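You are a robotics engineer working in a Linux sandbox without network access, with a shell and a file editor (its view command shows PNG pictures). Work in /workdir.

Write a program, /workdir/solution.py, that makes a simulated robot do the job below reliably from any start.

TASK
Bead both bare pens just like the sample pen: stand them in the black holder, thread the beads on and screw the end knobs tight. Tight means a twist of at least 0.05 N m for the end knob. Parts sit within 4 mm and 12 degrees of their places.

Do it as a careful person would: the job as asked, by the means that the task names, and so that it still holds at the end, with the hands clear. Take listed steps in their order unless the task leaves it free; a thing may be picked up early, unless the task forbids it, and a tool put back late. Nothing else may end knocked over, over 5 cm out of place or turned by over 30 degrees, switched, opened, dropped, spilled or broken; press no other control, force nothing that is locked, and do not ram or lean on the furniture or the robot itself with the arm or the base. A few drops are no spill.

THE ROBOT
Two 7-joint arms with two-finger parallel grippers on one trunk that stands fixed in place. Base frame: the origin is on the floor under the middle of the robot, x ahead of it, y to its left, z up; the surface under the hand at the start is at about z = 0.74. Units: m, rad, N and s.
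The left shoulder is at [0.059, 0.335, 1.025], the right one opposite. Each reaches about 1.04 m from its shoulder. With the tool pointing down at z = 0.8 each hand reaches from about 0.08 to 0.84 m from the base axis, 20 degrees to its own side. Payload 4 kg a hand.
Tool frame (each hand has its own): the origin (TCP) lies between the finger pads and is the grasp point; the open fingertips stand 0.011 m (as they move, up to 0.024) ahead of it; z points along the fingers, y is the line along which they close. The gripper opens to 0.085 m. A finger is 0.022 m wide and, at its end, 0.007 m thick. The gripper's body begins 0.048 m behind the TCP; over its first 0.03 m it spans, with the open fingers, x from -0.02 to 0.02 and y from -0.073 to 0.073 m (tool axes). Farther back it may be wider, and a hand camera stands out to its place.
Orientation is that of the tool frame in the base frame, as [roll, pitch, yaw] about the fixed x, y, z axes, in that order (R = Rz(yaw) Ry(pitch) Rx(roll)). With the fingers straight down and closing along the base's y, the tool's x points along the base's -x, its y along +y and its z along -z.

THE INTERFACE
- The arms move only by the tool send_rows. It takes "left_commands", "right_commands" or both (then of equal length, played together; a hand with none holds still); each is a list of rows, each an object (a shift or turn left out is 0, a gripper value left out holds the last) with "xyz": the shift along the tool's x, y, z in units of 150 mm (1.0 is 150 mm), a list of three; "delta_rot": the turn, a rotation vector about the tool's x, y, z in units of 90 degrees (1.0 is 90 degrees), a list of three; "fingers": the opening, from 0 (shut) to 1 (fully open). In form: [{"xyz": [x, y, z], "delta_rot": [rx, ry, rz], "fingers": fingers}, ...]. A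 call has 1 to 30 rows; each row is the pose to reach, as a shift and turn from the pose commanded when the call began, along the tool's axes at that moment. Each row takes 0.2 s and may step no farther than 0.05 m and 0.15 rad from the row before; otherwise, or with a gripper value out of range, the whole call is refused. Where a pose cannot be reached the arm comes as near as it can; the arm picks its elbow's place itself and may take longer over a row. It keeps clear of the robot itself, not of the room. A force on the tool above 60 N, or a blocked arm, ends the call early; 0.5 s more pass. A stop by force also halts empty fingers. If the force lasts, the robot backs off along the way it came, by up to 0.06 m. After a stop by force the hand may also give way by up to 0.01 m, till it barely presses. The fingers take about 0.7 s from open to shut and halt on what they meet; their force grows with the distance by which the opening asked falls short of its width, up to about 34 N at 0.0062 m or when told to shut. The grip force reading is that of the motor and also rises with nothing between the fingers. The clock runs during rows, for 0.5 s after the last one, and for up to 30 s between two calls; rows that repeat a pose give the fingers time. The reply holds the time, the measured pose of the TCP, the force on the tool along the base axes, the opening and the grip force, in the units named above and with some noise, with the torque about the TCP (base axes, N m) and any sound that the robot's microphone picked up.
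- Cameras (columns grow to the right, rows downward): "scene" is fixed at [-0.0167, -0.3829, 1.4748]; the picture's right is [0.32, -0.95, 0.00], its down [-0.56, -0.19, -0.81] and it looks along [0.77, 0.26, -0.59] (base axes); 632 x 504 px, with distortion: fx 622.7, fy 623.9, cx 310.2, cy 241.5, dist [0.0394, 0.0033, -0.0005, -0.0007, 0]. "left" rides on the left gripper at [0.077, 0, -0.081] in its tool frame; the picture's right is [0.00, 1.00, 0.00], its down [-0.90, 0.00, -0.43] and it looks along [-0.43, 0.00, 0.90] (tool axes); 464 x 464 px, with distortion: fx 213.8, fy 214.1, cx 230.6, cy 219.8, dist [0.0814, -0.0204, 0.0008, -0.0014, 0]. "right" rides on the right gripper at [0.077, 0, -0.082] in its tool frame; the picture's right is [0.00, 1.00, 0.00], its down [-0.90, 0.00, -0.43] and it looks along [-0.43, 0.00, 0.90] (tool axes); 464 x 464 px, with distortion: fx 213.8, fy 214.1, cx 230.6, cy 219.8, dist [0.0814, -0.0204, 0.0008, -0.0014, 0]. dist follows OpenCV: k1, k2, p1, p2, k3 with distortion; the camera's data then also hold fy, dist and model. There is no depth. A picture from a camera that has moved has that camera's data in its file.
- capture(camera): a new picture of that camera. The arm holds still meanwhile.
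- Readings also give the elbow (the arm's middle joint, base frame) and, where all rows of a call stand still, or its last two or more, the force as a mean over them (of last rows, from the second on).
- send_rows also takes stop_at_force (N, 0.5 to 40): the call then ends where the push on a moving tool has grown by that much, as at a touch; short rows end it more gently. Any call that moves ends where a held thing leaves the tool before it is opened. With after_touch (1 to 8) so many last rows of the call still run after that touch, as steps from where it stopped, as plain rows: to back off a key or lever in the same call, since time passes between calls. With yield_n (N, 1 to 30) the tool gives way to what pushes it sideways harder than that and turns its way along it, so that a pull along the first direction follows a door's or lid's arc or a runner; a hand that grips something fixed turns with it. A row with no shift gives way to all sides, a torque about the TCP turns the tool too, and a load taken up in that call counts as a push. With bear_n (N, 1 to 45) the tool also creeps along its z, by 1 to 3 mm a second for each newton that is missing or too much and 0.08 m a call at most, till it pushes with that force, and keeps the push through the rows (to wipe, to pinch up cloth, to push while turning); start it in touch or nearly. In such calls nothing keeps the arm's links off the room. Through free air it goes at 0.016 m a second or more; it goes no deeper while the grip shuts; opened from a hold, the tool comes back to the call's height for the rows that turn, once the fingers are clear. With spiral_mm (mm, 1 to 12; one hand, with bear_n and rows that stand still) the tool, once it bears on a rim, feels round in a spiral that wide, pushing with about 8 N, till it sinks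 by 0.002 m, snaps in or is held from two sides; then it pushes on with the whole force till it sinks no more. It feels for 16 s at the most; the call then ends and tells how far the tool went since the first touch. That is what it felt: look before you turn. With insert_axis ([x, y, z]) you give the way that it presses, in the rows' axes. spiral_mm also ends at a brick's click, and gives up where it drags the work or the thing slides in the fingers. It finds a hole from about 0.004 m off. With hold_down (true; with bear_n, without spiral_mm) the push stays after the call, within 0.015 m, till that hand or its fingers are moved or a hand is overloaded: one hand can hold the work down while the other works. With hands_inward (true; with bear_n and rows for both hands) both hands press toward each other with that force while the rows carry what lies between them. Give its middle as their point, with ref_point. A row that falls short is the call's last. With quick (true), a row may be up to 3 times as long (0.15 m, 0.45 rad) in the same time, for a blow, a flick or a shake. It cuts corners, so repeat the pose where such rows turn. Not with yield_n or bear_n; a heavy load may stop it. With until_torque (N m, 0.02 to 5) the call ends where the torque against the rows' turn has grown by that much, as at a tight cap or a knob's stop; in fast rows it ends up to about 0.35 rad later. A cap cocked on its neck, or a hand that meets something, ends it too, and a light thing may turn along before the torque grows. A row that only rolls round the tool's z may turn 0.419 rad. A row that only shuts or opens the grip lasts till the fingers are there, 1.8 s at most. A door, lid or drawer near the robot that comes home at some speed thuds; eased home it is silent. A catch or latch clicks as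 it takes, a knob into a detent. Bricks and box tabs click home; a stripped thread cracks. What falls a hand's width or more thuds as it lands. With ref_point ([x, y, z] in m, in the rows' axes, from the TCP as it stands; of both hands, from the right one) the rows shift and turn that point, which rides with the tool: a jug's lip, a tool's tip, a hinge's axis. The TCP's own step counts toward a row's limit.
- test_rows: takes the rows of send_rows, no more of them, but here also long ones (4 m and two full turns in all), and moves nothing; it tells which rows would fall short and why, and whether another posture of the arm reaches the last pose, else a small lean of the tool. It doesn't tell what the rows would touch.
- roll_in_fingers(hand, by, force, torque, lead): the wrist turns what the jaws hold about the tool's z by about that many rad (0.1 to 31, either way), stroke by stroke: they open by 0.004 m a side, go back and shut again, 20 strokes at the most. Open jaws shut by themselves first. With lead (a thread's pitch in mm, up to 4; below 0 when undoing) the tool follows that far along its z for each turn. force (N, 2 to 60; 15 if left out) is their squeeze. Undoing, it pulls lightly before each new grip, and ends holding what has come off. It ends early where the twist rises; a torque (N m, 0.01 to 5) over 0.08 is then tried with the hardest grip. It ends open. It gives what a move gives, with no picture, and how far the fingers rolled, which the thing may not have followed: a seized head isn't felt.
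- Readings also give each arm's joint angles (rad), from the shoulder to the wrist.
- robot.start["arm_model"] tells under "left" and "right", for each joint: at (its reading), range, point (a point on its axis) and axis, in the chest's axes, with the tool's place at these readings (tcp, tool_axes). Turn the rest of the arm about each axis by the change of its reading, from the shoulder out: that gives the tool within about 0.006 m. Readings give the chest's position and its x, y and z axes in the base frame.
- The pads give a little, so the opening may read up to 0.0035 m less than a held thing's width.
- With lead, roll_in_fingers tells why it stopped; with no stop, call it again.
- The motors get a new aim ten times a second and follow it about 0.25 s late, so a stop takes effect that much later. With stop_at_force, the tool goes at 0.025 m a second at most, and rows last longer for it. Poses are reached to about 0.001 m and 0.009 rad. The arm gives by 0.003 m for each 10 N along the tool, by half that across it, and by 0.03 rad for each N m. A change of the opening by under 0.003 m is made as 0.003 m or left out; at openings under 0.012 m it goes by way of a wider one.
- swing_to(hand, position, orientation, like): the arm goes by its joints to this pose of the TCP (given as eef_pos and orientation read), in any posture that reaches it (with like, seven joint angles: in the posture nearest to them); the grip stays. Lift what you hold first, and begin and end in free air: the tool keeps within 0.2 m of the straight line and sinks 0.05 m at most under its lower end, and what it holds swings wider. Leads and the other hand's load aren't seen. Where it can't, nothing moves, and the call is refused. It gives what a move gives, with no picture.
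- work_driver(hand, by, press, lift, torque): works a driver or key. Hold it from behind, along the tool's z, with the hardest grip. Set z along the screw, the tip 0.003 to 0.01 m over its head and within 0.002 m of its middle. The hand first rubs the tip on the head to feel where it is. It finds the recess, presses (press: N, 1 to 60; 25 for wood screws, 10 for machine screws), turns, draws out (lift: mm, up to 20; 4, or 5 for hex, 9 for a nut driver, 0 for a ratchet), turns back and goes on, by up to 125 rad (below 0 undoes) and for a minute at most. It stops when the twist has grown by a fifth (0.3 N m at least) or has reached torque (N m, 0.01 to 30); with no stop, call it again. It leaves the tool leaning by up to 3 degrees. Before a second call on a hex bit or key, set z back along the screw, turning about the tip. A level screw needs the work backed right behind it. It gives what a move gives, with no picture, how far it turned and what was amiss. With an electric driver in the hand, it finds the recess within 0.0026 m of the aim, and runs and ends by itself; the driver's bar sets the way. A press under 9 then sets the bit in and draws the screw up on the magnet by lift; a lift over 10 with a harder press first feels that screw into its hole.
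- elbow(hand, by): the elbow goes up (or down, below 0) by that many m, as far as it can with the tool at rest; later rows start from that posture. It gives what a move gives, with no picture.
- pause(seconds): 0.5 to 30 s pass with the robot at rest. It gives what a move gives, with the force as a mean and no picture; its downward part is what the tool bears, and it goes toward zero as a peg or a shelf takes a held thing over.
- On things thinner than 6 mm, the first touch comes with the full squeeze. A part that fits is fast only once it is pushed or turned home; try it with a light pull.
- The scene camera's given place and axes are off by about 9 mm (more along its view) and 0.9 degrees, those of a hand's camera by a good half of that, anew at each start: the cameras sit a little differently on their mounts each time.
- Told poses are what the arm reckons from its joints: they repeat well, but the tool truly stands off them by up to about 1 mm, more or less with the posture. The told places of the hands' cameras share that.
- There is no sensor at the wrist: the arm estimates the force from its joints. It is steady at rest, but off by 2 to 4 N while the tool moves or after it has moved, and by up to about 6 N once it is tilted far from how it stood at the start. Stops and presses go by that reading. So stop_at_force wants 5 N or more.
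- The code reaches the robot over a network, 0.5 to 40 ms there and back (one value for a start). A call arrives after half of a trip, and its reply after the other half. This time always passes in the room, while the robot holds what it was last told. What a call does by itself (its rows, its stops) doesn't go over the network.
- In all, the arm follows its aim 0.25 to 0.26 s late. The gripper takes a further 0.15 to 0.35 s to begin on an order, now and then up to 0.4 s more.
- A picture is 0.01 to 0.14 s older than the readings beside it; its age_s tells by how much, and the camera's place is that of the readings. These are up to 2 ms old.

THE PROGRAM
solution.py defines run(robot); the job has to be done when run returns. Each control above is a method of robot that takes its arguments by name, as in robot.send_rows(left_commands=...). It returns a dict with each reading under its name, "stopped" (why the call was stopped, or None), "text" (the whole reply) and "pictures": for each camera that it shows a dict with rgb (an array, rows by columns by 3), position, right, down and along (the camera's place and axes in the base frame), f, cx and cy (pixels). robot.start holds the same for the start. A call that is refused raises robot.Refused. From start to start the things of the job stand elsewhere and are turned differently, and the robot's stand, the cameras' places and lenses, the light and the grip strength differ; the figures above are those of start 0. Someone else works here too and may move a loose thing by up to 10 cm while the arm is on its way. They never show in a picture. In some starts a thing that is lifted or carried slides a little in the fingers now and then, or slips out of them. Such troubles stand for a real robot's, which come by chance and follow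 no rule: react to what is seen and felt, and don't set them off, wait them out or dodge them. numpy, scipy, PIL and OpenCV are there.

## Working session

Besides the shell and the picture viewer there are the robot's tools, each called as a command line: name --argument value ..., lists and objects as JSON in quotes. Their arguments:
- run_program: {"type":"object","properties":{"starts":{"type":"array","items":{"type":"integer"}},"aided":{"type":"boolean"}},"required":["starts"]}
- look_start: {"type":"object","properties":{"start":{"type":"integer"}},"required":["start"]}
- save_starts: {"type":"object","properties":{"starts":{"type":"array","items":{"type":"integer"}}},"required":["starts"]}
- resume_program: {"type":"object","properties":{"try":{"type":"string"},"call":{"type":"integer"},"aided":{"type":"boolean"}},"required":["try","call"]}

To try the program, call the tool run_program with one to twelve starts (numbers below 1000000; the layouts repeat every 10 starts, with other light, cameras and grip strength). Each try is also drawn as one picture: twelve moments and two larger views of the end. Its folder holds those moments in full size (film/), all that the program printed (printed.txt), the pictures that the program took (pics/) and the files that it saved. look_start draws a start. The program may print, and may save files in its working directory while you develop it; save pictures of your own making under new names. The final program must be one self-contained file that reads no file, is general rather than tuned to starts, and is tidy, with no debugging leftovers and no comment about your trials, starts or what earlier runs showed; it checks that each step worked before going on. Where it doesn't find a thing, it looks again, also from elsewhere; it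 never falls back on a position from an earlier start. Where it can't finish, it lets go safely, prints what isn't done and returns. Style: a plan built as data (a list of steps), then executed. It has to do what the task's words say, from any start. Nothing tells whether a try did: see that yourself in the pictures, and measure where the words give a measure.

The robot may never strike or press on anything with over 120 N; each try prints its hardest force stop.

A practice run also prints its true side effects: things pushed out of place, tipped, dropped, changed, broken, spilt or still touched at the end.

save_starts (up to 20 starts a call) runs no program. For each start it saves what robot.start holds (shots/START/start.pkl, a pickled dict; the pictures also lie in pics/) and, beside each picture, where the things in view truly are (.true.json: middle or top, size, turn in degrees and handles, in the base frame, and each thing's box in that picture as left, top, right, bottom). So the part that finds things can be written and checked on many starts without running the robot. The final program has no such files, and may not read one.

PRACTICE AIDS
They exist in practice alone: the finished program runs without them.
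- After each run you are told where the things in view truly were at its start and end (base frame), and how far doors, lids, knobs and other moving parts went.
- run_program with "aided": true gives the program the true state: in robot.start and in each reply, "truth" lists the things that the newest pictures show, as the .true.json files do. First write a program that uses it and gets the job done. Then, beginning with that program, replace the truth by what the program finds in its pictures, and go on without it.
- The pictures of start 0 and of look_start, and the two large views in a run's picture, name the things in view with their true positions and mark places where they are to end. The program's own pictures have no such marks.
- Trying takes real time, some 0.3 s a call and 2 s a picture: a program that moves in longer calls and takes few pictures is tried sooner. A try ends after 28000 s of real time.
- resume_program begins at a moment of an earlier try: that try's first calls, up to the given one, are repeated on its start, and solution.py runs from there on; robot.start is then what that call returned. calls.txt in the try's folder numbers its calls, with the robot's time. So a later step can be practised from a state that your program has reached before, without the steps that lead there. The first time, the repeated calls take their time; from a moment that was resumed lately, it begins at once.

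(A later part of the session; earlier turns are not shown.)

```bash
cd /workdir && cat src/a_model.py
```

```text
"""Beads two bare pens like the sample pen.

The job is a list of steps (see make_plan). Every step finds what it needs in the hand cameras,
acts, checks the result and tries again where the check fails. Lengths are in metres, angles in
degrees unless a name says otherwise.
"""
import itertools
from dataclasses import dataclass, field
from functools import lru_cache

import cv2
import numpy as np
from scipy import ndimage, optimize
from scipy.spatial.transform import Rotation

MM = 0.001
UP = np.array([0.0, 0.0, 1.0])

# ---------------------------------------------------------------- shapes of the equipment
# Heights are in the base frame; outlines (x0, x1, y0, y1) are in the frame of the work board.

TABLE_Z, BOARD_Z, PLATE_Z, PEG_Z, PIN_Z = 0.740, 0.748, 0.753, 0.757, 0.763
BOARD = (-0.135, 0.135, -0.260, 0.260)
PEG_PLATES = [(-0.113, 0.037, 0.112, 0.246), (-0.113, 0.037, -0.246, -0.112)]
REST_PLATE = (-0.112, -0.022, -0.048, 0.082)
SAMPLE_PLATE = (0.070, 0.127, 0.122, 0.220)
DARK_PLATES = PEG_PLATES + [REST_PLATE, SAMPLE_PLATE]
SIGN, SIGN_Z = (0.076, 0.088, 0.133, 0.209), 0.792
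SAMPLE_STAND = (0.070, 0.125, 0.128, 0.214)
CRADLES = [(x - 0.011, x + 0.011, y - 0.004, y + 0.004) for x in (-0.094, -0.039) for y in (0.004, 0.053)]
CRADLE_Z = 0.774
PEGS = [(x, s * y) for s in (1, -1) for x in (-0.095, -0.038, 0.019) for y in (0.130, 0.179, 0.228)]
PEG_RADIUS = 6 * MM
WALL_ROOM = 0.54  # How far to the left of the board's middle the arms keep clear of the wall and its door handle.
SAMPLE = (0.105, 0.171)
SAMPLE_COLLAR_Z = 0.832

HOLDER_HALF, HOLDER_PLATE = (0.065, 0.035), 6 * MM
SOCKET_OFFSET, SOCKET_RADIUS, SOCKET_BORE, SOCKET_HEIGHT, SOCKET_DEPTH = 0.040, 0.0125, 0.0066, 0.044, 0.038

# Distances along a pen from its writing tip.
PEN_CONE, PEN_BARREL, PEN_COLLAR, PEN_LENGTH = 0.012, 0.075, 0.078, 0.150
PEN_RADIUS, ROD_RADIUS, HOLE_RADIUS = 6 * MM, 1.5 * MM, 2.25 * MM


@dataclass(frozen=True)
class Kind:
    name: str
    radius: float
    height: float


BEADS = [Kind(name, 8.9 * MM, 16 * MM) for name in ("purple bead", "teal bead", "pearl bead")]
SPACERS = [Kind(name, 7.4 * MM, 8 * MM) for name in ("gold spacer", "silver spacer")]
PURPLE, TEAL, PEARL = BEADS
GOLD, SILVER = SPACERS
KNOB = Kind("end knob", 7.9 * MM, 16 * MM)
OTHER = Kind("other thing", 9 * MM, 16 * MM)


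class Trouble(Exception):
    """Something did not work out; the step in hand may be tried again."""


class OutOfReach(Trouble):
    """An arm does not get to a pose."""


# ---------------------------------------------------------------- geometry

def unit(v):
    v = np.asarray(v, float)
    return v / np.maximum(np.linalg.norm(v, axis=-1, keepdims=True), 1e-12)


def length(v):
    return np.linalg.norm(v, axis=-1)


def turn(axis, degrees):
    c, s = np.cos(np.radians(degrees)), np.sin(np.radians(degrees))
    i, j = {"x": (1, 2), "y": (2, 0), "z": (0, 1)}[axis]
    matrix = np.eye(3)
    matrix[i, i], matrix[i, j], matrix[j, i], matrix[j, j] = c, -s, s, c
    return matrix


def heading(degrees):
    a = np.radians(degrees)
    return np.stack([np.cos(a), np.sin(a), np.zeros_like(a)], -1)


def slanting(azimuth, elevation):
    return np.cos(np.radians(elevation)) * heading(azimuth) + np.sin(np.radians(elevation)) * UP


def bearing(v):
    return float(np.degrees(np.arctan2(v[1], v[0])))


def wrapped(degrees):
    return (degrees + 180) % 360 - 180


def attitude(azimuth, tilt):
    """Tool axes with the camera on the side of the azimuth and the fingers tilted toward it."""
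    return turn("z", azimuth) @ turn("y", -tilt) @ np.diag([1.0, -1.0, -1.0])


def rotvec(matrix):
    return Rotation.from_matrix(matrix).as_rotvec()


def rotation(vector):
    return Rotation.from_rotvec(vector).as_matrix()


def at_height(point, z):
    return np.array([point[0], point[1], z])


def across(direction):
    """Two unit vectors at right angles to each direction."""
    u = unit(np.cross(direction, [0.6, 0.8, 0.001]))
    return u, np.cross(unit(direction), u)


def square_grid(reach, step):
    ticks = np.arange(-round(reach / step), round(reach / step) + 1) * step
    return np.array([(x, y, 0.0) for x in ticks for y in ticks])


def climb(score, start, reach, step, rounds=3):
    """The point near start, at its height, with the best score; searched from coarse to fine."""
    best, value = np.array(start, float), 0.0
    for _ in range(rounds):
        points = best + square_grid(reach, step)
        values = score(points)
        best, value = points[np.argmax(values)], float(np.max(values))
        reach, step = step, step / 3
    return best, value


@dataclass
class Frame:
    """An upright frame that stands somewhere on the floor plan."""
    origin: np.ndarray
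    yaw: float

    def to_base(self, points):
        return np.asarray(points, float) @ turn("z", self.yaw).T + at_height(self.origin, 0)

    def to_local(self, points):
        return (np.asarray(points, float) - at_height(self.origin, 0)) @ turn("z", self.yaw)

    def prism(self, outline, top):
        x0, x1, y0, y1 = outline
        x, y, _ = self.to_base([(x0 + x1) / 2, (y0 + y1) / 2, 0])
        return (x, y, (x1 - x0) / 2, (y1 - y0) / 2, 0.0, np.radians(self.yaw), top)


def post(centre, radius, top):
    return (centre[0], centre[1], 0.0, 0.0, radius, 0.0, top)


def inside(points, outline, margin=0.0):
    x0, x1, y0, y1 = outline
    x, y = points[..., 0], points[..., 1]
    return (x > x0 - margin) & (x < x1 + margin) & (y > y0 - margin) & (y < y1 + margin)


def gaps(points, prisms):
    """Sideways and upward distance from each point (rows) to each upright prism (columns)."""
    x, y, half_x, half_y, radius, yaw, top = np.asarray(prisms).T
    dx, dy = points[:, :1] - x, points[:, 1:2] - y
    u = np.abs(dx * np.cos(yaw) + dy * np.sin(yaw)) - half_x
    v = np.abs(dy * np.cos(yaw) - dx * np.sin(yaw)) - half_y
    sideways = np.hypot(np.maximum(u, 0), np.maximum(v, 0)) + np.minimum(np.maximum(u, v), 0) - radius
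    return sideways, points[:, 2:] - top


def clearance(points, prisms):
    sideways, upward = gaps(points, prisms)
    outside = np.hypot(np.maximum(sideways, 0), np.maximum(upward, 0))
    return float(np.min(outside + np.minimum(np.maximum(sideways, upward), 0), initial=np.inf))


# ---------------------------------------------------------------- the hand and the arm

CAMERA = np.array([0.077, 0.0, -0.081])
FULL_OPENING = 0.085
PAD_HALF = 0.011
# The edges of a fully open fingertip that its camera sees against the room (tool axes, mm).
FINGER_OUTLINE = [((8.5, 44.8, 11), (8.5, 47.8, 11)), ((6, 42.8, 11.3), (-6, 42.8, 11.3)),
                  ((-11.2, 42.8, 6), (-11.2, 42.8, -14)), ((10.6, 49.4, 7), (10.6, 49.4, 1))]
SHOULDER = np.array([0.06, 0.335, 1.025])
UPPER_ARM, FOREARM, HAND = 0.4208, 0.3143, 0.3095
JOINT_LIMITS = np.degrees([3.054, 2.199, 3.054, 2.53, 3.054, 2.042, 3.054])


def fingertip(width):
    """How far the fingertips stand ahead of the TCP at this opening."""
    return float(np.interp(width, [0, 0.02, 0.035, 0.06, 0.085], [0.024, 0.0238, 0.023, 0.0187, 0.011]))


@lru_cache(maxsize=64)
def hand_solids(width):
    """The hand as convex solids, each given by two rectangles (half x, y0, y1, z) in tool axes."""
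    half, tip = width / 2, fingertip(width)
    elbow_y, elbow_z = 0.061 + 0.14 * width, -0.070 - 0.25 * width
    finger = [((PAD_HALF, half, half + 0.0075, tip), (PAD_HALF, half, half + 0.0085, tip - 0.041)),
              ((0.014, half, half + 0.027, tip - 0.043), (0.015, half, half + 0.031, tip - 0.058)),
              ((0.017, half, half + 0.031, tip - 0.058), (0.019, 0.010, elbow_y, elbow_z))]
    solids = [[(sx * x, side * y, z) for x, y0, y1, z in solid for sx in (-1, 1) for y in (y0, y1)]
              for side in (-1, 1) for solid in finger]
    blocks = [(-0.020, 0.020, 0.035, -0.048, -0.100), (-0.036, 0.036, 0.036, -0.100, -0.310),
              (-0.052, -0.028, 0.016, -0.085, -0.120), (0.038, 0.094, 0.013, -0.087, -0.120),
              (0.035, 0.078, 0.046, -0.140, -0.162)]
    solids += [[(x, y, z) for z in (z0, z1) for x in (x0, x1) for y in (-y1, y1)] for x0, x1, y1, z0, z1 in blocks]
    return np.array(solids)


@lru_cache(maxsize=None)
def hand_points(width):
    """Points on the hand's skin in tool axes: close ones on the pads, sparse ones on the rest."""
    clouds = []
    for index, corners in enumerate(hand_solids(width)):
        corners = corners.reshape(2, 2, 2, 3)
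        step = 0.004 if index in (0, 3) else 0.012
        spans = [length(corners[1, 1, 1] - c) for c in (corners[0, 1, 1], corners[1, 0, 1], corners[1, 1, 0])]
        ticks = [np.linspace(0, 1, int(span / step) + 2) for span in spans]
        weights = [np.stack([1 - t, t], 1) for t in ticks]
        cloud = np.einsum("ia,jb,kc,abcd->ijkd", *weights, corners)
        skin = np.ones(cloud.shape[:3], bool)
        skin[1:-1, 1:-1, 1:-1] = False
        clouds.append(cloud[skin])
    return np.vstack([clouds[0], clouds[3]]), np.vstack([c for i, c in enumerate(clouds) if i not in (0, 3)])


def linkage(joints, side):
    """Elbow, pose of the TCP and Jacobian for joint angles in degrees; side is 1 for the left arm, -1 for the right."""
    frame, place, axes, points = np.eye(3), SHOULDER * [1, side, 1], [], []
    signs, links = (-side, 1, side, 1, side, 1, side), (0, 0, UPPER_ARM, 0, FOREARM, 0, HAND)
    for angle, name, sign, link in zip(joints, "zyzyzyz", signs, links):
        axes.append(sign * frame[:, "xyz".index(name)])
        points.append(place)
        frame = frame @ turn(name, sign * angle)
        place = place + link * frame[:, 2]
    return points[3], (place, frame @ turn("z", 180)), np.hstack([np.cross(axes, place - np.array(points)), axes]).T


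def swivel_axes(shoulder, wrist):
    """Unit vectors along the line from shoulder to wrist and, across it, upward and outward."""
    along = unit(wrist - shoulder)
    above = unit(UP - along * along[2])
    return along, above, np.sign(shoulder[1]) * np.cross(above, along)


def joint_strain(joints, swivel):
    """A cost of a posture that is over 1 near a limit; the swivel is the elbow's, outward from the top in rad."""
    return (0.5 * (swivel - 0.2) ** 2 + (joints[4] / 150) ** 2 + (joints[6] / 330) ** 2 + (max(36 - joints[3], 0) / 21) ** 2
            + np.sum((np.maximum(np.abs(joints) - JOINT_LIMITS + 17, 0) / 13) ** 2))


def follow(joints, poses, side):
    """The elbow's y and the strain at each pose after the first, as the arm takes the least joint motion."""
    shoulder, track = SHOULDER * [1, side, 1], []
    _, (position, axes), jacobian = linkage(joints, side)
    shift, swing = position - poses[0][0], poses[0][1].T @ axes
    for pose in poses[1:]:
        before = joints
        for share in (0.5, 1):
            error = share * np.r_[pose[0] + shift - position, rotvec(pose[1] @ swing @ axes.T)]
            joints = joints + np.degrees(jacobian.T @ np.linalg.solve(jacobian @ jacobian.T + 1e-4 * np.eye(6), error))
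            elbow, (position, axes), jacobian = linkage(joints, side)
        _, above, outward = swivel_axes(shoulder, position - HAND * axes[:, 2])
        swivel = np.arctan2((elbow - shoulder) @ outward, (elbow - shoulder) @ above)
        track.append((elbow[1], joint_strain(joints, swivel) + (np.abs(joints - before).max() / 25) ** 2))
    return np.array(track).T


def posture(position, axes, side, elbow_limit):
    """The strain and joint angles of the easiest posture for a tool pose, with the elbow's y under a limit."""
    shoulder, wrist = SHOULDER * [1, side, 1], position - HAND * axes[:, 2]
    reach, (along, above, outward) = length(wrist - shoulder), swivel_axes(shoulder, wrist)
    best = (np.inf, None)
    if not 0.27 < reach < UPPER_ARM + FOREARM - 0.008:
        return best
    foot = (UPPER_ARM ** 2 - FOREARM ** 2 + reach ** 2) / (2 * reach)
    for swivel in np.radians([0, -20, 15, 30, 50]):
        offset = np.sqrt(UPPER_ARM ** 2 - foot ** 2) * (np.cos(swivel) * above + np.sin(swivel) * outward)
        upper = unit(foot * along + offset)
        if shoulder[1] + UPPER_ARM * upper[1] > elbow_limit:
            break
        q1, q2 = bearing(upper), np.degrees(np.arccos(upper[2]))
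        frame = turn("z", q1) @ turn("y", q2)
        lower = unit(wrist - shoulder - UPPER_ARM * upper) @ frame
        q3, q4 = bearing(lower), np.degrees(np.arccos(np.clip(lower[2], -1, 1)))
        rest = (frame @ turn("z", q3) @ turn("y", q4)).T @ axes @ turn("z", 180)
        for sign in (1, -1):
            q5, q7 = bearing(sign * rest[:, 2]), bearing(sign * rest[2] * [-1, 1, 1])
            q6 = sign * np.degrees(np.arccos(np.clip(rest[2, 2], -1, 1)))
            q = np.array([-side * q1, q2, side * q3, q4, side * q5, q6, side * q7])
            strain = joint_strain(q, swivel)
            if strain < best[0]:
                best = (strain, q)
    return best
```

```bash
cd /workdir && cat src/c_find.py
```

```text
# ---------------------------------------------------------------- finding things

# Tints are (log red / green, log blue / green) after the white balance.
TINTS = {PURPLE: (0.53, 0.77), TEAL: (-0.92, 0.04), PEARL: (0.0, -0.04), GOLD: (0.17, -0.68), SILVER: (-0.02, 0.0)}
BARREL_TINT = (0.28, 0.13)
SIGHT_RANGE = 0.33


@dataclass
class Part:
    kind: Kind
    centre: np.ndarray
    score: float
    axis: np.ndarray = None

    @property
    def floor(self):
        return min(self.centre[2] - self.kind.height / 2, PLATE_Z)

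    def width(self, axes):
        """How far apart it holds the fingers of a tool with these axes: a lying knob is widest over its foot."""
        endways = 0 if self.axis is None or self.kind is not KNOB else abs(self.axis @ axes[:, 1])
        return 2 * self.kind.radius + 2.5 * MM * endways


@dataclass
class PenPose:
    tip: np.ndarray
    axis: np.ndarray

    def point(self, distance):
        return self.tip + np.asarray(distance)[..., None] * self.axis


def floor_plan(board, cell):
    """A grid over the work area: its cells in the board's frame and in the base frame."""
    local = np.stack(np.meshgrid(np.arange(-0.26, 0.36, cell), np.arange(-0.72, 0.56, cell), [0.0], indexing="ij"), -1)[:, :, 0]
    return local, board.to_base(local)


def holder_plate(sockets):
    frame = Frame(sockets.mean(0), bearing(sockets[1] - sockets[0]))
    outline = (-HOLDER_HALF[0], HOLDER_HALF[0], -HOLDER_HALF[1], HOLDER_HALF[1])
    return frame.prism(outline, sockets[:, 2].max() - SOCKET_HEIGHT + HOLDER_PLATE)


def ground(board, sockets, point):
    """The height of what a thing at this point would lie on."""
    if sockets is not None and clearance(at_height(point, 0)[None], [holder_plate(sockets)]) < 0:
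        return holder_plate(sockets)[-1]
    local = board.to_local(point)
    if any(inside(local, plate) for plate in DARK_PLATES):
        return PLATE_Z
    return BOARD_Z if inside(local, BOARD) else TABLE_Z


def consensus(views, points, measure, doubt=0.5):
    """Mean of measure(view, points) over the views that see each point; few views count for less."""
    total, count = 0.0, np.zeros(len(points))
    for view in views:
        seen = view.sees(points) & (length(points - view.position) < SIGHT_RANGE)
        if seen.any():
            values = measure(view, points[seen])
            spread = np.zeros((len(points),) + values.shape[1:])
            spread[seen] = values
            total, count = total + spread, count + seen
    if not count.any():
        return count
    return (total.T / (count + doubt)).T


def roundness(views, centres, radius, normal=None, count=24):
    """How well an outline of this radius shows all the way round each centre."""
    edges = consensus(views, centres, lambda view, c: view.edge(*view.ring(c, radius, normal, count)))
    return np.sort(edges, 1)[:, :count * 5 // 8].mean(1) if edges.ndim == 2 else edges


def peak_in_space(score, start, reach, heights):
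    """The best point near start among several heights."""
    found = [climb(score, at_height(start, z), reach, reach / 2, rounds=2) for z in heights]
    return max(found, key=lambda f: f[1])


def face(view, centre, radius):
    """Points over the side of a round thing that faces the camera."""
    return np.vstack([view.ring(centre, share * radius, count=16)[0] for share in (0.25, 0.5, 0.72)])


def tint_of(views, centre, radius):
    tints = [np.median(view.tint(face(view, centre, radius)), 0) for view in views if view.sees(centre)]
    return np.median(tints, 0) if tints else np.full(2, np.inf)


def yellowness(views, centre):
    """How yellow a thing is where that shows best: a gold spacer's flat face mirrors the room without colour."""
    return -np.percentile([np.percentile(view.tint(face(view, centre, KNOB.radius))[:, 1], 25) for view in views], 25)


def sparkle(views, centre):
    """How busy a thing's face is: next to nothing for a pearl."""
    levels = [np.percentile(view.roughness(face(view, centre, PEARL.radius)), 30) for view in views if view.sees(centre)]
    return float(np.median(levels))


def flatness(views, spot):
    """From 0 to 1: how alike the floor round a spot looks from the nearest views, as print does."""
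    nearest = sorted(views, key=lambda view: length(view.position - spot))[:5]
    patches = [view.lightness(spot + square_grid(12 * MM, 0.5 * MM)).reshape(49, 49) for view in nearest]
    patches = [patch - cv2.GaussianBlur(patch, (0, 0), 4) for patch in patches]
    return np.median([cv2.matchTemplate(a[5:-5, 5:-5], b[8:-8, 8:-8], cv2.TM_CCOEFF_NORMED).max()
                      for a, b in itertools.combinations(patches, 2)] or 0)


def find_round_things(views, board):
    """(centre, roundness) of everything of about a bead's size, the roundest first."""
    local, cells = floor_plan(board, 2 * MM)
    on_plate = [np.any([inside(local, plate, margin) for plate in DARK_PLATES], 0) for margin in (0, 4 * MM)]
    levels = [(TABLE_Z, ~inside(local, BOARD)), (BOARD_Z, inside(local, BOARD, 6 * MM) & ~on_plate[0]), (PLATE_Z, on_plate[1])]
    scores = np.zeros((len(levels),) + local.shape[:2])
    for score, (z, region) in zip(scores, levels):
        score[region] = roundness(views, cells[region] + (z + 8 * MM) * UP, 8.2 * MM, count=16)
    best = scores.max(0)
    things = []
    for i, j in np.argwhere((best == ndimage.maximum_filter(best, 7)) & (best > 0.05)):
        heights = levels[np.argmax(scores[:, i, j])][0] + np.array([4, 8, 12]) * MM
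        points = (cells[i, j] + square_grid(2 * MM, MM)[:, None] + heights[:, None] * UP).reshape(-1, 3)
        values = np.maximum(roundness(views, points, KNOB.radius), roundness(views, points, PEARL.radius))
        things.append((points[np.argmax(values)], float(values.max())))
    return sorted(things, key=lambda thing: -thing[1])


def bare_pegs(views, board):
    """The pegs that show their own pale top in most views."""
    sightings = [index for view in views for index, _ in sight_pegs(view, board, 3 * MM)]
    return [peg for index, peg in enumerate(peg_tops(board)) if sightings.count(index) >= 2]


def find_sockets(views, board):
    """The middles of the two socket mouths, or None: first the dark plate, then the rims."""
    cell = 3 * MM
    local, cells = floor_plan(board, cell)
    points = (cells + (BOARD_Z + HOLDER_PLATE) * UP).reshape(-1, 3)
    dark = consensus(views, points, lambda view, p: view.darkness(p), 0.1).reshape(local.shape[:2])
    dark[np.any([inside(local, plate, 4 * MM) for plate in DARK_PLATES], 0) | (local[..., 0] < BOARD[0] - 0.04)] = 0
    window = square_grid(30 * cell, cell).reshape(61, 61, 3)
    outline = (-HOLDER_HALF[0], HOLDER_HALF[0], -HOLDER_HALF[1], HOLDER_HALF[1])
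    best = (0.45, None, None)
    for yaw in range(0, 180, 3):
        plate, rim = (inside(window @ turn("z", yaw), outline, margin) for margin in (0, 0.012))
        fit = cv2.filter2D(dark, -1, plate / plate.sum() - 0.7 * (rim & ~plate) / (rim & ~plate).sum())
        if fit.max() > best[0]:
            best = (fit.max(), cells.reshape(-1, 3)[np.argmax(fit)], board.yaw + yaw)
    if best[1] is None:
        return None
    heights = BOARD_Z + SOCKET_HEIGHT + np.arange(-10, 9, 2) * MM
    mouths = [[peak_in_space(lambda c: socket_fit(views, c), best[1] + side * SOCKET_OFFSET * heading(best[2]), 8 * MM, [z])
               for z in heights] for side in (-1, 1)]
    pairs = [(a, b) for a, b in itertools.product(*mouths)
             if min(a[1], b[1]) > 0.08 and abs(length(a[0] - b[0]) - 2 * SOCKET_OFFSET) < 2.5 * MM]
    return np.array([mouth for mouth, _ in max(pairs, key=lambda pair: pair[0][1] + pair[1][1])]) if pairs else None


def socket_fit(views, mouths):
    def rims(view, centres):
        return (view.edge(*view.ring(centres, SOCKET_RADIUS, UP)) + view.edge(*view.ring(centres, SOCKET_BORE, UP))).mean(1) / 2
    return consensus(views, mouths, rims)


def shaft_edges(view, points, axis, radius):
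    """How clearly both sides of a round shaft show at points on its axis."""
    side = radius * unit(np.cross(axis, points - view.position))
    return (view.edge(points + side, axis) + view.edge(points - side, axis)) / 2


def pinkness(view, points):
    return np.exp(-(length(view.tint(points) - BARREL_TINT) / 0.17) ** 4) * (1 - view.darkness(points))


def pen_fit(views, pen):
    barrel = pen.point(np.linspace(PEN_CONE + 2 * MM, PEN_BARREL - 2 * MM, 20))
    ends = pen.point(np.r_[PEN_CONE + np.array([1, 3, -1, -3]) * MM, PEN_BARREL + np.array([-1, -3, 1, 3]) * MM])
    rod = pen.point(np.linspace(PEN_COLLAR + 5 * MM, PEN_LENGTH - 5 * MM, 12))
    return (consensus(views, barrel, lambda v, p: shaft_edges(v, p, pen.axis, PEN_RADIUS)).mean()
            + consensus(views, barrel, pinkness).mean() / 2
            + consensus(views, ends, pinkness) @ np.tile([1, 1, -1, -1], 2) / 8
            + consensus(views, rod, lambda v, p: shaft_edges(v, p, pen.axis, ROD_RADIUS)).mean())


def held_pen_fit(view, pen):
    """How well the rod, its end, the collar and the barrel's end show where a pen in the fingers would have them."""
    rod = pen.point(np.linspace(PEN_COLLAR + 6 * MM, PEN_LENGTH - 6 * MM, 16))
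    end = pen.point(PEN_LENGTH + np.array([-11, -8, -6, -4, -3, -1, 0, 2, 4, 7]) * MM)
    near = unit(np.cross(pen.axis, np.cross(view.position - pen.tip, pen.axis)))
    red = view.tint(pen.point(PEN_CONE + np.array([9, 6, 3, -3, -6, -9]) * MM) + PEN_RADIUS * near)[:, 0]
    return (shaft_edges(view, rod, pen.axis, ROD_RADIUS).mean()
            + shaft_edges(view, end, pen.axis, ROD_RADIUS) @ np.repeat([1, -1], 5) / 5
            + view.edge(*view.ring(pen.point(PEN_COLLAR), PEN_RADIUS, pen.axis)).mean()
            + np.clip(red / BARREL_TINT[0], 0, 1) @ np.repeat([1, -1], 3) / 4)


def refit_pen(fit, pen, sideways, starts):
    """The pen near this one with the best fit, and that fit.

    Each start holds a shift along the pen, a shift and a turn sideways and, where those are free
    too, a shift and a turn the third way, in mm and degrees.
    """
    middle, third = pen.point(0.05), np.cross(pen.axis, sideways)

    def moved(x):
        x = np.r_[x, 0, 0]
        axis = unit(pen.axis + np.radians(x[2]) * sideways + np.radians(x[4]) * third)
        return PenPose(middle + (x[0] * pen.axis + x[1] * sideways + x[3] * third) * MM - 0.05 * axis, axis)

    def refined(x):
        for spread in (3, 1):
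            x = optimize.minimize(lambda x: -fit(moved(x)), x, method="Nelder-Mead", options={
                "initial_simplex": x + spread * np.eye(len(x) + 1, len(x)), "xatol": 0.1, "fatol": 1e-3}).x
        return moved(x)

    best = max(map(refined, sorted(map(np.array, starts), key=lambda x: -fit(moved(x)))[:6]), key=fit)
    return best, fit(best)


def refit_lying_pen(views, pen, in_height=True):
    return refit_pen(lambda p: pen_fit(views, p), pen, unit(np.cross(UP, pen.axis)), [np.zeros(5 if in_height else 3)])


def refit_held_pen(view, pen):
    starts = itertools.product(range(-14, 13, 2), (-1.2, 0, 1.2), [0], range(-4, 5, 2), range(-15, 16, 3))
    return refit_pen(lambda p: held_pen_fit(view, p), pen, view.pose[1][:, 1], starts)


def find_lying_pens(views, board):
    cell = 2 * MM
    _, cells = floor_plan(board, cell)
    window = square_grid(22 * cell, cell).reshape(45, 45, 3)
    half = (PEN_BARREL - PEN_CONE) / 2
    best, guess = np.zeros(cells.shape[:2]), np.zeros(cells.shape[:2] + (2,))
    for z in (TABLE_Z + PEN_RADIUS, BOARD_Z + PEN_RADIUS, PIN_Z, CRADLE_Z - 2 * MM):
        pink = consensus(views, (cells + z * UP).reshape(-1, 3), pinkness).reshape(best.shape)
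        for yaw in range(0, 180, 5):
            bar = inside(window @ turn("z", yaw), (-half, half, -4.5 * MM, 4.5 * MM))
            fit = cv2.filter2D(pink, -1, bar / bar.sum())
            guess[fit > best], best = (z, yaw), np.maximum(best, fit)
    pens = []
    for i, j in np.argwhere((best == ndimage.maximum_filter(best, 11)) & (best > 0.35)):
        middle, yaw = at_height(cells[i, j], guess[i, j, 0]), board.yaw + guess[i, j, 1]
        ways = [PenPose(middle - (PEN_CONE + half) * axis, axis) for axis in (heading(yaw), -heading(yaw))]
        nearest = sorted((view for view in views if view.sees(middle)), key=lambda view: length(view.position - middle))[:4]
        pen, fit = max((refit_lying_pen(nearest, way) for way in ways), key=lambda f: f[1])
        if fit > 0.7 and all(length(pen.point(0.045) - other.point(0.045)) > 0.011 for other in pens):
            pens.append(pen)
    return pens


def off_colour(view, kind, centres):
    """How far the flank of an upright part on a pen is from the tint of its kind, for each centre."""
    around = kind.radius * heading(bearing(view.position - centres[0]) + np.linspace(-35, 35, 7))
    flank = (around[:, None] + np.array([[-1], [0], [1]]) * kind.height / 6 * UP).reshape(-1, 3)
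    return length(np.median(view.tint(centres[:, None] + flank), 1) - TINTS.get(kind, TINTS[SILVER]))


def read_order(views, collar):
    """The beads and spacers of an upright pen from its collar up: the order whose colours fit best."""
    def misfit(view, order):
        aside = heading(bearing(view.position - collar) + 90)
        collars = collar + np.array([a * aside + b * UP for a, b, _ in square_grid(4.5 * MM, 1.5 * MM)])
        middles = np.cumsum([kind.height for kind in order]) - [kind.height / 2 for kind in order]
        return min(sum(off_colour(view, kind, collars + middle * axis) for kind, middle in zip(order, middles)).min()
                   for axis in (UP - 0.04 * aside, UP, UP + 0.04 * aside))

    orders = [[a, s, b, t, c] for a, b, c in itertools.permutations(BEADS) for s, t in itertools.permutations(SPACERS)]
    misfits = [np.mean([misfit(view, order) for view in views]) for order in orders]
    best, second = np.sort(misfits)[:2]
    note("order", float(best), float(second))
    if not best < 0.7 * second:
        raise Trouble("the beads on the pen cannot be told apart")
    return orders[np.argmin(misfits)]


def circles(view, centres, radii):
    """How clearly level circles of these radii show round each centre."""
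    return np.mean([view.edge(*view.ring(centres, radius, UP), faint=0.02).mean(1) for radius in radii], 0)


def outline_fit(view, kind, centres):
    return view.edge(*view.ring(centres, kind.radius, count=32)).mean(1)


def spokes(view, centres):
    """How clearly the facets of a knob's top run outward from each centre."""
    rings = [view.ring(centres + np.sqrt(KNOB.radius ** 2 - r ** 2) * UP, r, UP, 48) for r in np.array([2.5, 4, 5.5]) * MM]
    return np.mean([view.edge(points, np.cross(tangents, UP)).mean(1) for points, tangents in rings], 0)


def finger_midline(view):
    """How far along the tool's y the middle between the two pads shows from where it should."""
    ticks = np.arange(-30, 31) * 0.1 * MM
    outward, along = view.width / 2 + np.arange(36)[:, None] * 0.25 * MM, np.linspace(0, 0.018, 7)
    profiles = []
    for side in (1, -1):
        points = np.stack(np.broadcast_arrays(PAD_HALF, ticks[:, None, None] + side * outward, along), -1)
        profile = view.lightness(points @ view.pose[1].T + view.pose[0]).mean(2)
        profiles.append(unit(profile - profile.mean(1, keepdims=True)))
    return ticks[np.argmax((profiles[0] * profiles[1]).sum(1))]


def upright_fit(view, kind, centres):
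    """How well an upright part shows at each centre to a camera that stands over it."""
    if kind is KNOB:
        return outline_fit(view, kind, centres) + spokes(view, centres)
    half = kind.height / 2 * UP
    return (outline_fit(view, kind, centres) + circles(view, centres - half, [HOLE_RADIUS]) / 2
            + circles(view, centres + half, HOLE_RADIUS + np.linspace(0, 2.1, 4) * MM))


def hole_contrast(view, mouths, axes):
    """How much darker a hole's mouth is than the rim round it."""
    axes = axes[..., None, :]
    inner = view.lightness(view.ring(mouths, 1.1 * MM, axes, 6)[0]).mean(-1)
    rim = view.lightness(view.ring(mouths, 3.9 * MM, axes, 12)[0])
    return np.percentile(rim, 35, axis=-1) - inner


def directions(step, lowest=-90):
    """Unit vectors about step degrees apart, from straight up to this elevation."""
    rings = [(e, np.arange(0, 360, step / max(np.cos(np.radians(e)), step / 360))) for e in np.arange(90, lowest - 1, -step)]
    return np.vstack([slanting(azimuths, e) for e, azimuths in rings])


def hole_axis(views, kind, centres, lowest=0, step=4):
    """The way a bead's or spacer's hole runs, and how clearly it shows; centres has one for each view."""
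    axes = directions(step, lowest)
    total, weight = np.zeros(len(axes)), np.zeros(len(axes))
    for view, centre in zip(views, centres):
        facing = axes @ unit(view.position - centre)
        share = np.clip((np.abs(facing) - 0.3) / 0.3, 0, 1)
        total += share * hole_contrast(view, centre + np.sign(facing)[:, None] * axes * (kind.height / 2 - 0.4 * MM), axes)
        weight += share
    fit = total / (weight + 0.5)
    return axes[np.argmax(fit)], float(fit.max())


def rod_fit(views, tips, socket, free):
    """How well a rod with this much of it bare shows below each of these tips."""
    axes = unit(tips - socket + SOCKET_DEPTH / 2 * UP)[:, None]
    points = tips[:, None] - axes * np.linspace(1.5 * MM, min(0.65 * free, 0.03), 12)[:, None]
    return np.mean([shaft_edges(view, points, axes, ROD_RADIUS).mean(1) for view in views], 0)


def barrel_shows(views, socket):
    """Whether a pen's pink barrel shows over a socket; the views in which the hand hides that place do not count."""
    tints = []
    for view in views:
        around = PEN_RADIUS * heading(bearing(view.position - socket) + np.array([-25.0, 0.0, 25.0]))
        points = (socket + around[:, None] + np.linspace(5, 27, 8)[:, None] * MM * UP).reshape(-1, 3)
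        seen = view.sees(points)
        if seen.mean() > 0.5:
            tints.append(np.median(view.tint(points[seen]).sum(1)))
    return not tints or any(abs(tint - sum(BARREL_TINT)) < 0.25 for tint in tints)


def pattern_likeness(before, after, centre):
    """From 0 to 1: how alike the pattern of a rhinestone bead is in two views from one place."""
    pixel = tuple(map(float, after.pixel(centre)))
    size = 2 * round(5.5 * MM * after.focal[0] / length(centre - after.position)) + 1
    area, patch = (cv2.getRectSubPix(view.grey - cv2.GaussianBlur(view.grey, (0, 0), 3), (size + slack,) * 2, pixel)
                   for view, slack in ((before, 10), (after, 0)))
    return float(cv2.matchTemplate(area, patch, cv2.TM_CCOEFF_NORMED).max())


def facet_fit(view, centre, axes):
    """How well the edges on a knob's ball run along and round each of these axes."""
    normals = directions(5)
    normals = normals[normals @ unit(view.position - centre) > 0.5]
    points = centre + 7.6 * MM * normals
    slopes = sum(way * (view.lightness(points + 0.3 * MM * way) - view.lightness(points - 0.3 * MM * way))[:, None]
                 for way in across(normals))
    strength = length(slopes) ** 2 / (length(slopes) ** 2 + 0.06 ** 2)
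    angles = np.arctan2(axes @ slopes.T, axes @ np.cross(normals, slopes).T)
    return np.cos(4 * angles) @ strength / (strength.sum() + 10)


def foot_fit(view, centre, axis):
    """How clearly a knob's foot stands out from its ball, if its top points along axis."""
    points, tangents = view.ring(centre - np.array([[7.5], [8.2], [8.9]]) * MM * axis, 5.8 * MM, axis)
    outside = length(np.cross(points - centre, unit(centre - view.position))) > 8.6 * MM
    return (view.edge(points, tangents) * outside).mean(1).max()


def part_axis(views, part):
    """The way a part's hole runs; for a knob, the way from its foot to its top."""
    if part.kind is not KNOB:
        centres = [climb(lambda c: roundness([view], c, part.kind.radius), part.centre, 3 * MM, 0.75 * MM)[0] for view in views]
        return hole_axis(views, part.kind, centres)[0]
    axes = directions(4, 0)
    axis = axes[np.argmax(sum(facet_fit(view, part.centre, axes) for view in views))]
    if axis[2] > 0.8:
        return UP
    return max((axis, -axis), key=lambda way: sum(foot_fit(view, part.centre, way) for view in views))


class Sighting:
    """What some views show of one round thing."""

    def __init__(self, views, board, sockets, centre, score):
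        self.views, self.centre, self.score = views, centre, score
        self.tint, self.sparkle = tint_of(views, centre, KNOB.radius), sparkle(views, centre)
        self.yellowness = yellowness(views, centre)
        self.darkness = np.median([view.darkness(face(view, centre, KNOB.radius)).mean() for view in views])
        on_peg = length((peg_tops(board) - centre)[:, :2]).min() < 3.5 * MM
        self.floors = {PEG_Z} if on_peg else {ground(board, sockets, spot) for spot in centre + square_grid(7 * MM, 7 * MM)}
        self.fits = {kind: self.place(kind)[1] for kind in (PEARL, KNOB, SILVER)}

    def place(self, kind):
        """The middle that it has as a part of this kind, on the floor that fits best, and that fit."""
        heights = [floor + kind.height / 2 for floor in self.floors]
        return peak_in_space(lambda c: roundness(self.views, c, max(kind.radius, KNOB.radius)), self.centre, 2 * MM, heights)

    def likeness(self, kind):
        if kind is GOLD:
            return self.score * (self.yellowness > 0.5 and -0.15 < self.tint[0] < 0.35 and self.score > 0.15)
        if kind not in self.fits:
            return self.score * (length(self.tint - TINTS[kind]) < 0.3) * (self.score > 0.15)
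        if length(self.tint - TINTS[SILVER]) > 0.14 or self.darkness > 0.45 or self.yellowness > 0.35:
            return 0
        fit = self.fits[kind] * (self.fits[kind] / max(self.fits.values())) ** 3
        if kind is SILVER:
            return fit * (fit > 0.2) * min(self.sparkle / 0.07, 1)
        if kind is PEARL:
            return fit * np.clip(-self.tint[1] / 0.04, 0.3, 1) * (1 - self.darkness) ** 4
        return fit * min(self.sparkle / 0.04, 1) * (1 - self.darkness) * np.exp(-(length(self.tint - TINTS[SILVER]) / 0.09) ** 2)


def sort_parts(views, board, wanted, false_alarms, sockets, pens):
    """The loose parts: as many of each kind as are wanted, the likeliest first, and whatever else is in the way."""
    bare = bare_pegs(views, board)
    taken = [post(peg, 3.5 * MM, 1) for peg in bare] + [post(socket, 0.02, 1) for socket in (() if sockets is None else sockets)]
    taken += [Frame(pen.tip, bearing(pen.axis)).prism((0, PEN_LENGTH, -7 * MM, 7 * MM), 1) for pen in pens]
    taken += [board.prism(SAMPLE_STAND, 1)] + [board.prism(cradle, 1) for cradle in CRADLES]
    things = []
    for centre, score in find_round_things(views, board):
        near = [view for view in views if view.sees(centre) and length(view.position - centre) < SIGHT_RANGE]
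        if not near or clearance(centre[None], taken) <= 0:
            continue
        if score > 0.2 or flatness(near, at_height(centre, ground(board, sockets, centre))) < 0.6:
            things.append(Sighting(near, board, sockets, centre, score))
    parts = []
    for kind, count in wanted.items():
        hopeful = [thing for thing in things if thing.likeness(kind) > 0.03
                   and not any(kind is other and length((thing.centre - spot)[:2]) < 6 * MM for other, spot in false_alarms)]
        for thing in sorted(hopeful, key=lambda thing: -thing.likeness(kind))[:count]:
            things.remove(thing)
            parts.append(Part(kind, thing.place(kind)[0], thing.likeness(kind)))
    parts += [Part(OTHER, thing.centre, thing.score) for thing in things if thing.score > 0.22]
    known = bare + [part.centre for part in parts]
    return parts + [Part(OTHER, peg + 8 * MM * UP, 0) for peg in peg_tops(board)
                    if all(length((peg - other)[:2]) > 5 * MM for other in known)]


def is_there(view, board, kind, centre):
    """Whether a close view bears out that a part of this kind lies at centre."""
    if any(length((peg - centre)[:2]) < 7 * MM and fit_peg(view, peg) is not None for peg in peg_tops(board)):
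        return False
    if kind is not GOLD and length(tint_of([view], centre, kind.radius) - TINTS.get(kind, TINTS[SILVER])) > 0.35:
        return False
    return outline_fit(view, kind, centre[None])[0] > 0.24


def sits_on_pen(views, kind, centre):
    """Whether a part of this kind shows round a pen's rod at about this place."""
    heights = centre[2] + np.array([-1.5, 0, 1.5]) * MM
    centre, fit = peak_in_space(lambda c: roundness(views, c, max(kind.radius, KNOB.radius)), centre, 3 * MM, heights)
    off = min(off_colour(view, kind, centre[None])[0] for view in views)
    note("sits", kind.name, fit, float(off))
    return fit > 0.115 and off < 0.5
```

```bash
cd /workdir && cat src/b_view.py
```

```text
# ---------------------------------------------------------------- pictures

class View:
    """A picture from a hand camera, with its lens and its place corrected by mount."""

    def __init__(self, picture, pose, width, mount, white):
        self.rgb = picture["rgb"].astype(np.float32)
        self.grey = np.log(self.rgb.mean(2) + 12)
        self.pose, self.width = pose, width
        self.focal = np.array([picture["f"], picture.get("fy", picture["f"])])
        self.middle = np.array([picture["cx"], picture["cy"]])
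        self.lens = picture.get("dist", np.zeros(5))
        u, _, vt = np.linalg.svd(np.array([picture["right"], picture["down"], picture["along"]]).T)
        self.told = np.array(picture["position"], float), u @ vt
        self.remount(mount)
        self.free = self.free_pixels()
        self.tensor = self.edge_tensor()
        self.white, self.light = white, np.percentile(self.grey[self.free > 0], 85)

    def remount(self, mount):
        position, axes = self.told
        self.position, self.axes = position + axes @ mount[:3], axes @ rotation(mount[3:])

    def free_pixels(self):
        """1 where the picture shows the room, 0 where it shows this hand."""
        free = np.ones(self.grey.shape, np.uint8)
        blend = np.linspace(0, 1, 6)[:, None, None]
        for solid in hand_solids(self.width)[:7]:
            points = (blend * solid[:4] + (1 - blend) * solid[4:]) @ self.pose[1].T + self.pose[0]
            hull = cv2.convexHull(np.clip(self.pixel(points.reshape(-1, 3)), -2000, 2000).astype(np.int32))
            cv2.fillConvexPoly(free, hull, 0)
        free[[0, -1]] = free[:, [0, -1]] = 0
        return cv2.erode(free, np.ones((9, 9), np.uint8)).astype(np.float32)

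    def edge_tensor(self):
        r, g, b = cv2.split(np.log(cv2.GaussianBlur(self.rgb, (0, 0), 0.6) + 12))
        channels = cv2.merge([(r + g + b) / 3, 1.6 * (r - g), 0.8 * (r + g - 2 * b)])
        dx = cv2.Sobel(channels, cv2.CV_32F, 1, 0, scale=1 / 8)
        dy = cv2.Sobel(channels, cv2.CV_32F, 0, 1, scale=1 / 8)
        return cv2.merge([(dx * dx).sum(2), (dx * dy).sum(2), (dy * dy).sum(2)])

    def pixel(self, points):
        local = (np.asarray(points, float) - self.position) @ self.axes
        depth = np.maximum(local[..., 2], 0.01)
        x, y = local[..., 0] / depth, local[..., 1] / depth
        k1, k2, p1, p2, k3 = self.lens
        r2 = np.minimum(x * x + y * y, 3.0)
        gain = 1 + r2 * (k1 + r2 * (k2 + r2 * k3))
        bent = [x * gain + 2 * p1 * x * y + p2 * (r2 + 2 * x * x), y * gain + p1 * (r2 + 2 * y * y) + 2 * p2 * x * y]
        return np.stack(bent, -1) * self.focal + self.middle

    @staticmethod
    def read(image, pixels):
        flat = np.clip(pixels.reshape(-1, 2), -9, 9999).astype(np.float32)
        padded = np.resize(flat, (len(flat) // 1024 + 1, 1024, 2))
        values = cv2.remap(image, padded, None, cv2.INTER_LINEAR, borderMode=cv2.BORDER_CONSTANT)
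        return values.reshape((-1,) + image.shape[2:])[:len(flat)].reshape(pixels.shape[:-1] + image.shape[2:])

    def colour(self, points):
        return self.read(self.rgb, self.pixel(points))

    def lightness(self, points):
        return self.read(self.grey, self.pixel(points))

    def tint(self, points):
        r, g, b = np.moveaxis(np.log(self.colour(points) + 12), -1, 0)
        return np.stack([r - g, b - g], -1) - self.white

    def darkness(self, points):
        """From 0 to 1: how much darker than the light parts of the picture."""
        return np.clip((self.light - self.lightness(points) - 0.45) / 0.35, 0, 1)

    def roughness(self, points):
        tensor = self.read(self.tensor, self.pixel(points))
        return np.sqrt(tensor[..., 0] + tensor[..., 2])

    def sees(self, points):
        return self.read(self.free, self.pixel(points)) > 0.99

    def edge(self, points, tangents, faint=0.04):
        """From 0 to 1: how clearly an edge runs through each point along its tangent."""
        pixels = self.pixel(points)
        tx, ty = np.moveaxis(unit(self.pixel(points + 0.2 * MM * tangents) - pixels), -1, 0)
        xx, xy, yy = np.moveaxis(self.read(self.tensor, pixels), -1, 0)
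        along = np.sqrt(np.maximum(xx * tx * tx + 2 * xy * tx * ty + yy * ty * ty, 0))
        normal = np.sqrt(np.maximum(xx + yy - along * along, 0))
        return np.maximum(normal - 1.5 * along, 0) / (normal + faint)

    def ring(self, centres, radius, normal=None, count=24):
        """Points and tangents of circles; without a normal, the outlines of balls."""
        centres = np.asarray(centres, float)[..., None, :]
        u, v = across(centres - self.position if normal is None else normal)
        c, s, _ = heading(np.arange(count) * 360 / count).T[..., None]
        return centres + radius * (c * u + s * v), c * v - s * u


# ---------------------------------------------------------------- finding the board, calibrating

def find_board(views):
    """The board's frame from the pattern of its dark plates, and how well that pattern fits."""
    cell = 4 * MM
    cells = np.stack(np.meshgrid(np.arange(0.35, 1.1, cell), np.arange(-0.6, 0.6, cell), [PLATE_Z], indexing="ij"), -1)[:, :, 0]
    seen = np.array([view.sees(cells) for view in views])
    shades = np.array([view.lightness(cells) for view in views])
    shades -= np.array([np.median(s[m]) for s, m in zip(shades, seen)])[:, None, None]
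    plan = ((shades * seen).sum(0) / np.maximum(seen.sum(0), 1)).astype(np.float32)
    ticks = np.arange(-72, 73) * cell
    window = np.stack(np.meshgrid(ticks[20:-20], ticks, [0.0], indexing="ij"), -1)[:, :, 0]
    best = (-1.0, None)
    for yaw in np.arange(-30, 31, 1.5):
        local = window @ turn("z", yaw)
        pattern = np.where(np.any([inside(local, p) for p in DARK_PLATES], 0), -1.0, -0.25 * inside(local, BOARD))
        mask = inside(local, BOARD, 0.02).astype(np.float32)
        fit = np.nan_to_num(cv2.matchTemplate(plan, pattern.astype(np.float32), cv2.TM_CCOEFF_NORMED, mask=mask), posinf=0)
        i, j = np.unravel_index(np.argmax(fit), fit.shape)
        if fit[i, j] > best[0]:
            best = (float(fit[i, j]), Frame(cells[i + window.shape[0] // 2, j + window.shape[1] // 2], yaw))
    return best[1], best[0]


def peg_tops(board):
    return board.to_base([(x, y, PEG_Z) for x, y in PEGS])


def fit_peg(view, centre):
    """The middle of a bare peg's pale top near centre, or None."""
    spokes = heading(np.arange(32) * 360 / 32)
    radii = PEG_RADIUS + np.linspace(-2.5, 2.5, 21) * MM
    design = np.c_[spokes[:, :2], np.ones(32)]
    for _ in range(3):
        profile = view.colour(centre + spokes[:, None] * radii[:, None]).mean(-1)
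        fall = np.maximum(-np.diff(profile), 0) ** 2 + 1e-9
        found = (fall * (radii[1:] + radii[:-1]) / 2).sum(1) / fall.sum(1)
        weights = np.ones(32)
        for _ in range(4):
            circle = np.linalg.lstsq(design * weights[:, None], found * weights, rcond=None)[0]
            misfit = found - design @ circle
            weights = 1 / np.hypot(1, misfit / (0.3 * MM))
        centre = centre + [circle[0], circle[1], 0]
    contrast = np.median(profile[:, 4] / (profile[:, -2] + 1))
    if np.std(misfit) < 0.4 * MM and abs(circle[2] - PEG_RADIUS) < 0.6 * MM and contrast > 1.6:
        return centre
    return None


def sight_pegs(view, board, reach):
    """(index, pixel) of the bare pegs in a view; they may lie up to reach from where board puts them."""
    sightings, pegs = [], peg_tops(board)
    steep = unit(view.position - pegs)[:, 2] > 0.7
    for plate in (np.arange(9), np.arange(9, 18)):
        plate = [i for i in plate if steep[i] and view.sees(view.ring(pegs[i], 0.012, UP)[0]).all()]
        if len(plate) < 3:
            continue

        def contrast(centres):
            pale, dark = (view.lightness(view.ring(centres, r, UP, 8)[0]) for r in (4 * MM, 9 * MM))
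            return (pale - dark).mean(-1)

        shift, _ = climb(lambda shifts: contrast(shifts[:, None] + pegs[plate]).mean(1), np.zeros(3), reach, 1.5 * MM, rounds=2)
        found = [(i, fit_peg(view, climb(contrast, pegs[i] + shift, reach / 4, MM, rounds=1)[0])) for i in plate]
        sightings += [(i, view.pixel(centre)) for i, centre in found if centre is not None]
    return sightings


def sight_fingers(views):
    """(point, pixel) of both fully open fingertips, the point being as in the first view."""
    lightest = np.percentile([view.rgb.mean(2) for view in views], 75, axis=0).astype(np.float32)
    view, sightings = views[0], []
    position, axes = view.pose
    for side in (-1, 1):
        outline = np.array([np.linspace(a, b, 6) for a, b in FINGER_OUTLINE]) * [1, side, 1] * MM @ axes.T + position
        pixels = view.pixel(outline)
        normals = unit(pixels[:, -1:] - pixels[:, :1])[..., ::-1] * [1, -1]
        normals *= np.sign(np.sum((pixels[:, :1] - pixels.mean((0, 1))) * normals, -1, keepdims=True))

        def contrast(shifts):
            moved = pixels + shifts[:, None, None, :2]
            return (View.read(lightest, moved + normals) - View.read(lightest, moved - normals)).mean((1, 2))

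        shift, _ = climb(contrast, np.zeros(3), 30, 1)
        middle = outline.mean((0, 1))
        sightings.append((middle, view.pixel(middle) + shift[:2]))
    return sightings


def calibrate(views, board):
    """Fits the board's frame and each camera's mount to the pegs and the fingertips.

    views holds a list for each hand, taken with the fingers fully open.
    """
    mounts = np.zeros((len(views), 6))
    for reach in (18 * MM, 12 * MM, 3 * MM):
        pegs_seen = [[sight_pegs(view, board, reach) for view in group] for group in views]
        fingers_seen = [sight_fingers(group) for group in views]

        def misfit(x):
            pegs = peg_tops(Frame(x[:2] * MM, x[2])) + x[3] * MM * UP
            errors = [x[3:4] / 2]
            for group, seen, fingers, mount in zip(views, pegs_seen, fingers_seen, x[4:].reshape(-1, 6) * MM):
                for view, sightings in zip(group, seen):
                    view.remount(mount)
                    if sightings:
                        indices, pixels = zip(*sightings)
                        errors.append(0.5 * (view.pixel(pegs[list(indices)]) - pixels).ravel())
                errors += [4 * (group[0].pixel(point) - pixel) for point, pixel in fingers]
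            return np.concatenate(errors)

        start = np.r_[board.origin[:2] / MM, board.yaw, 0, mounts.ravel() / MM]
        fit = optimize.least_squares(misfit, start, loss="soft_l1", f_scale=0.4)
        error = np.median(np.abs(misfit(fit.x)))
        board, mounts = Frame(np.r_[fit.x[:2] * MM, 0], fit.x[2]), fit.x[4:].reshape(-1, 6) * MM
    if error > 0.6 or min(sum(map(len, group)) for group in pegs_seen) < 12:
        raise Trouble("the cameras cannot be calibrated on the pegs")
    return board, mounts


def white_balance(views, board):
    """The tint of the grey board and plates in one camera."""
    local, cells = floor_plan(board, 0.01)
    points = cells[inside(local, BOARD, -0.01)] + BOARD_Z * UP
    return np.median(np.vstack([view.tint(points[view.sees(points)]) for view in views]), 0)
```

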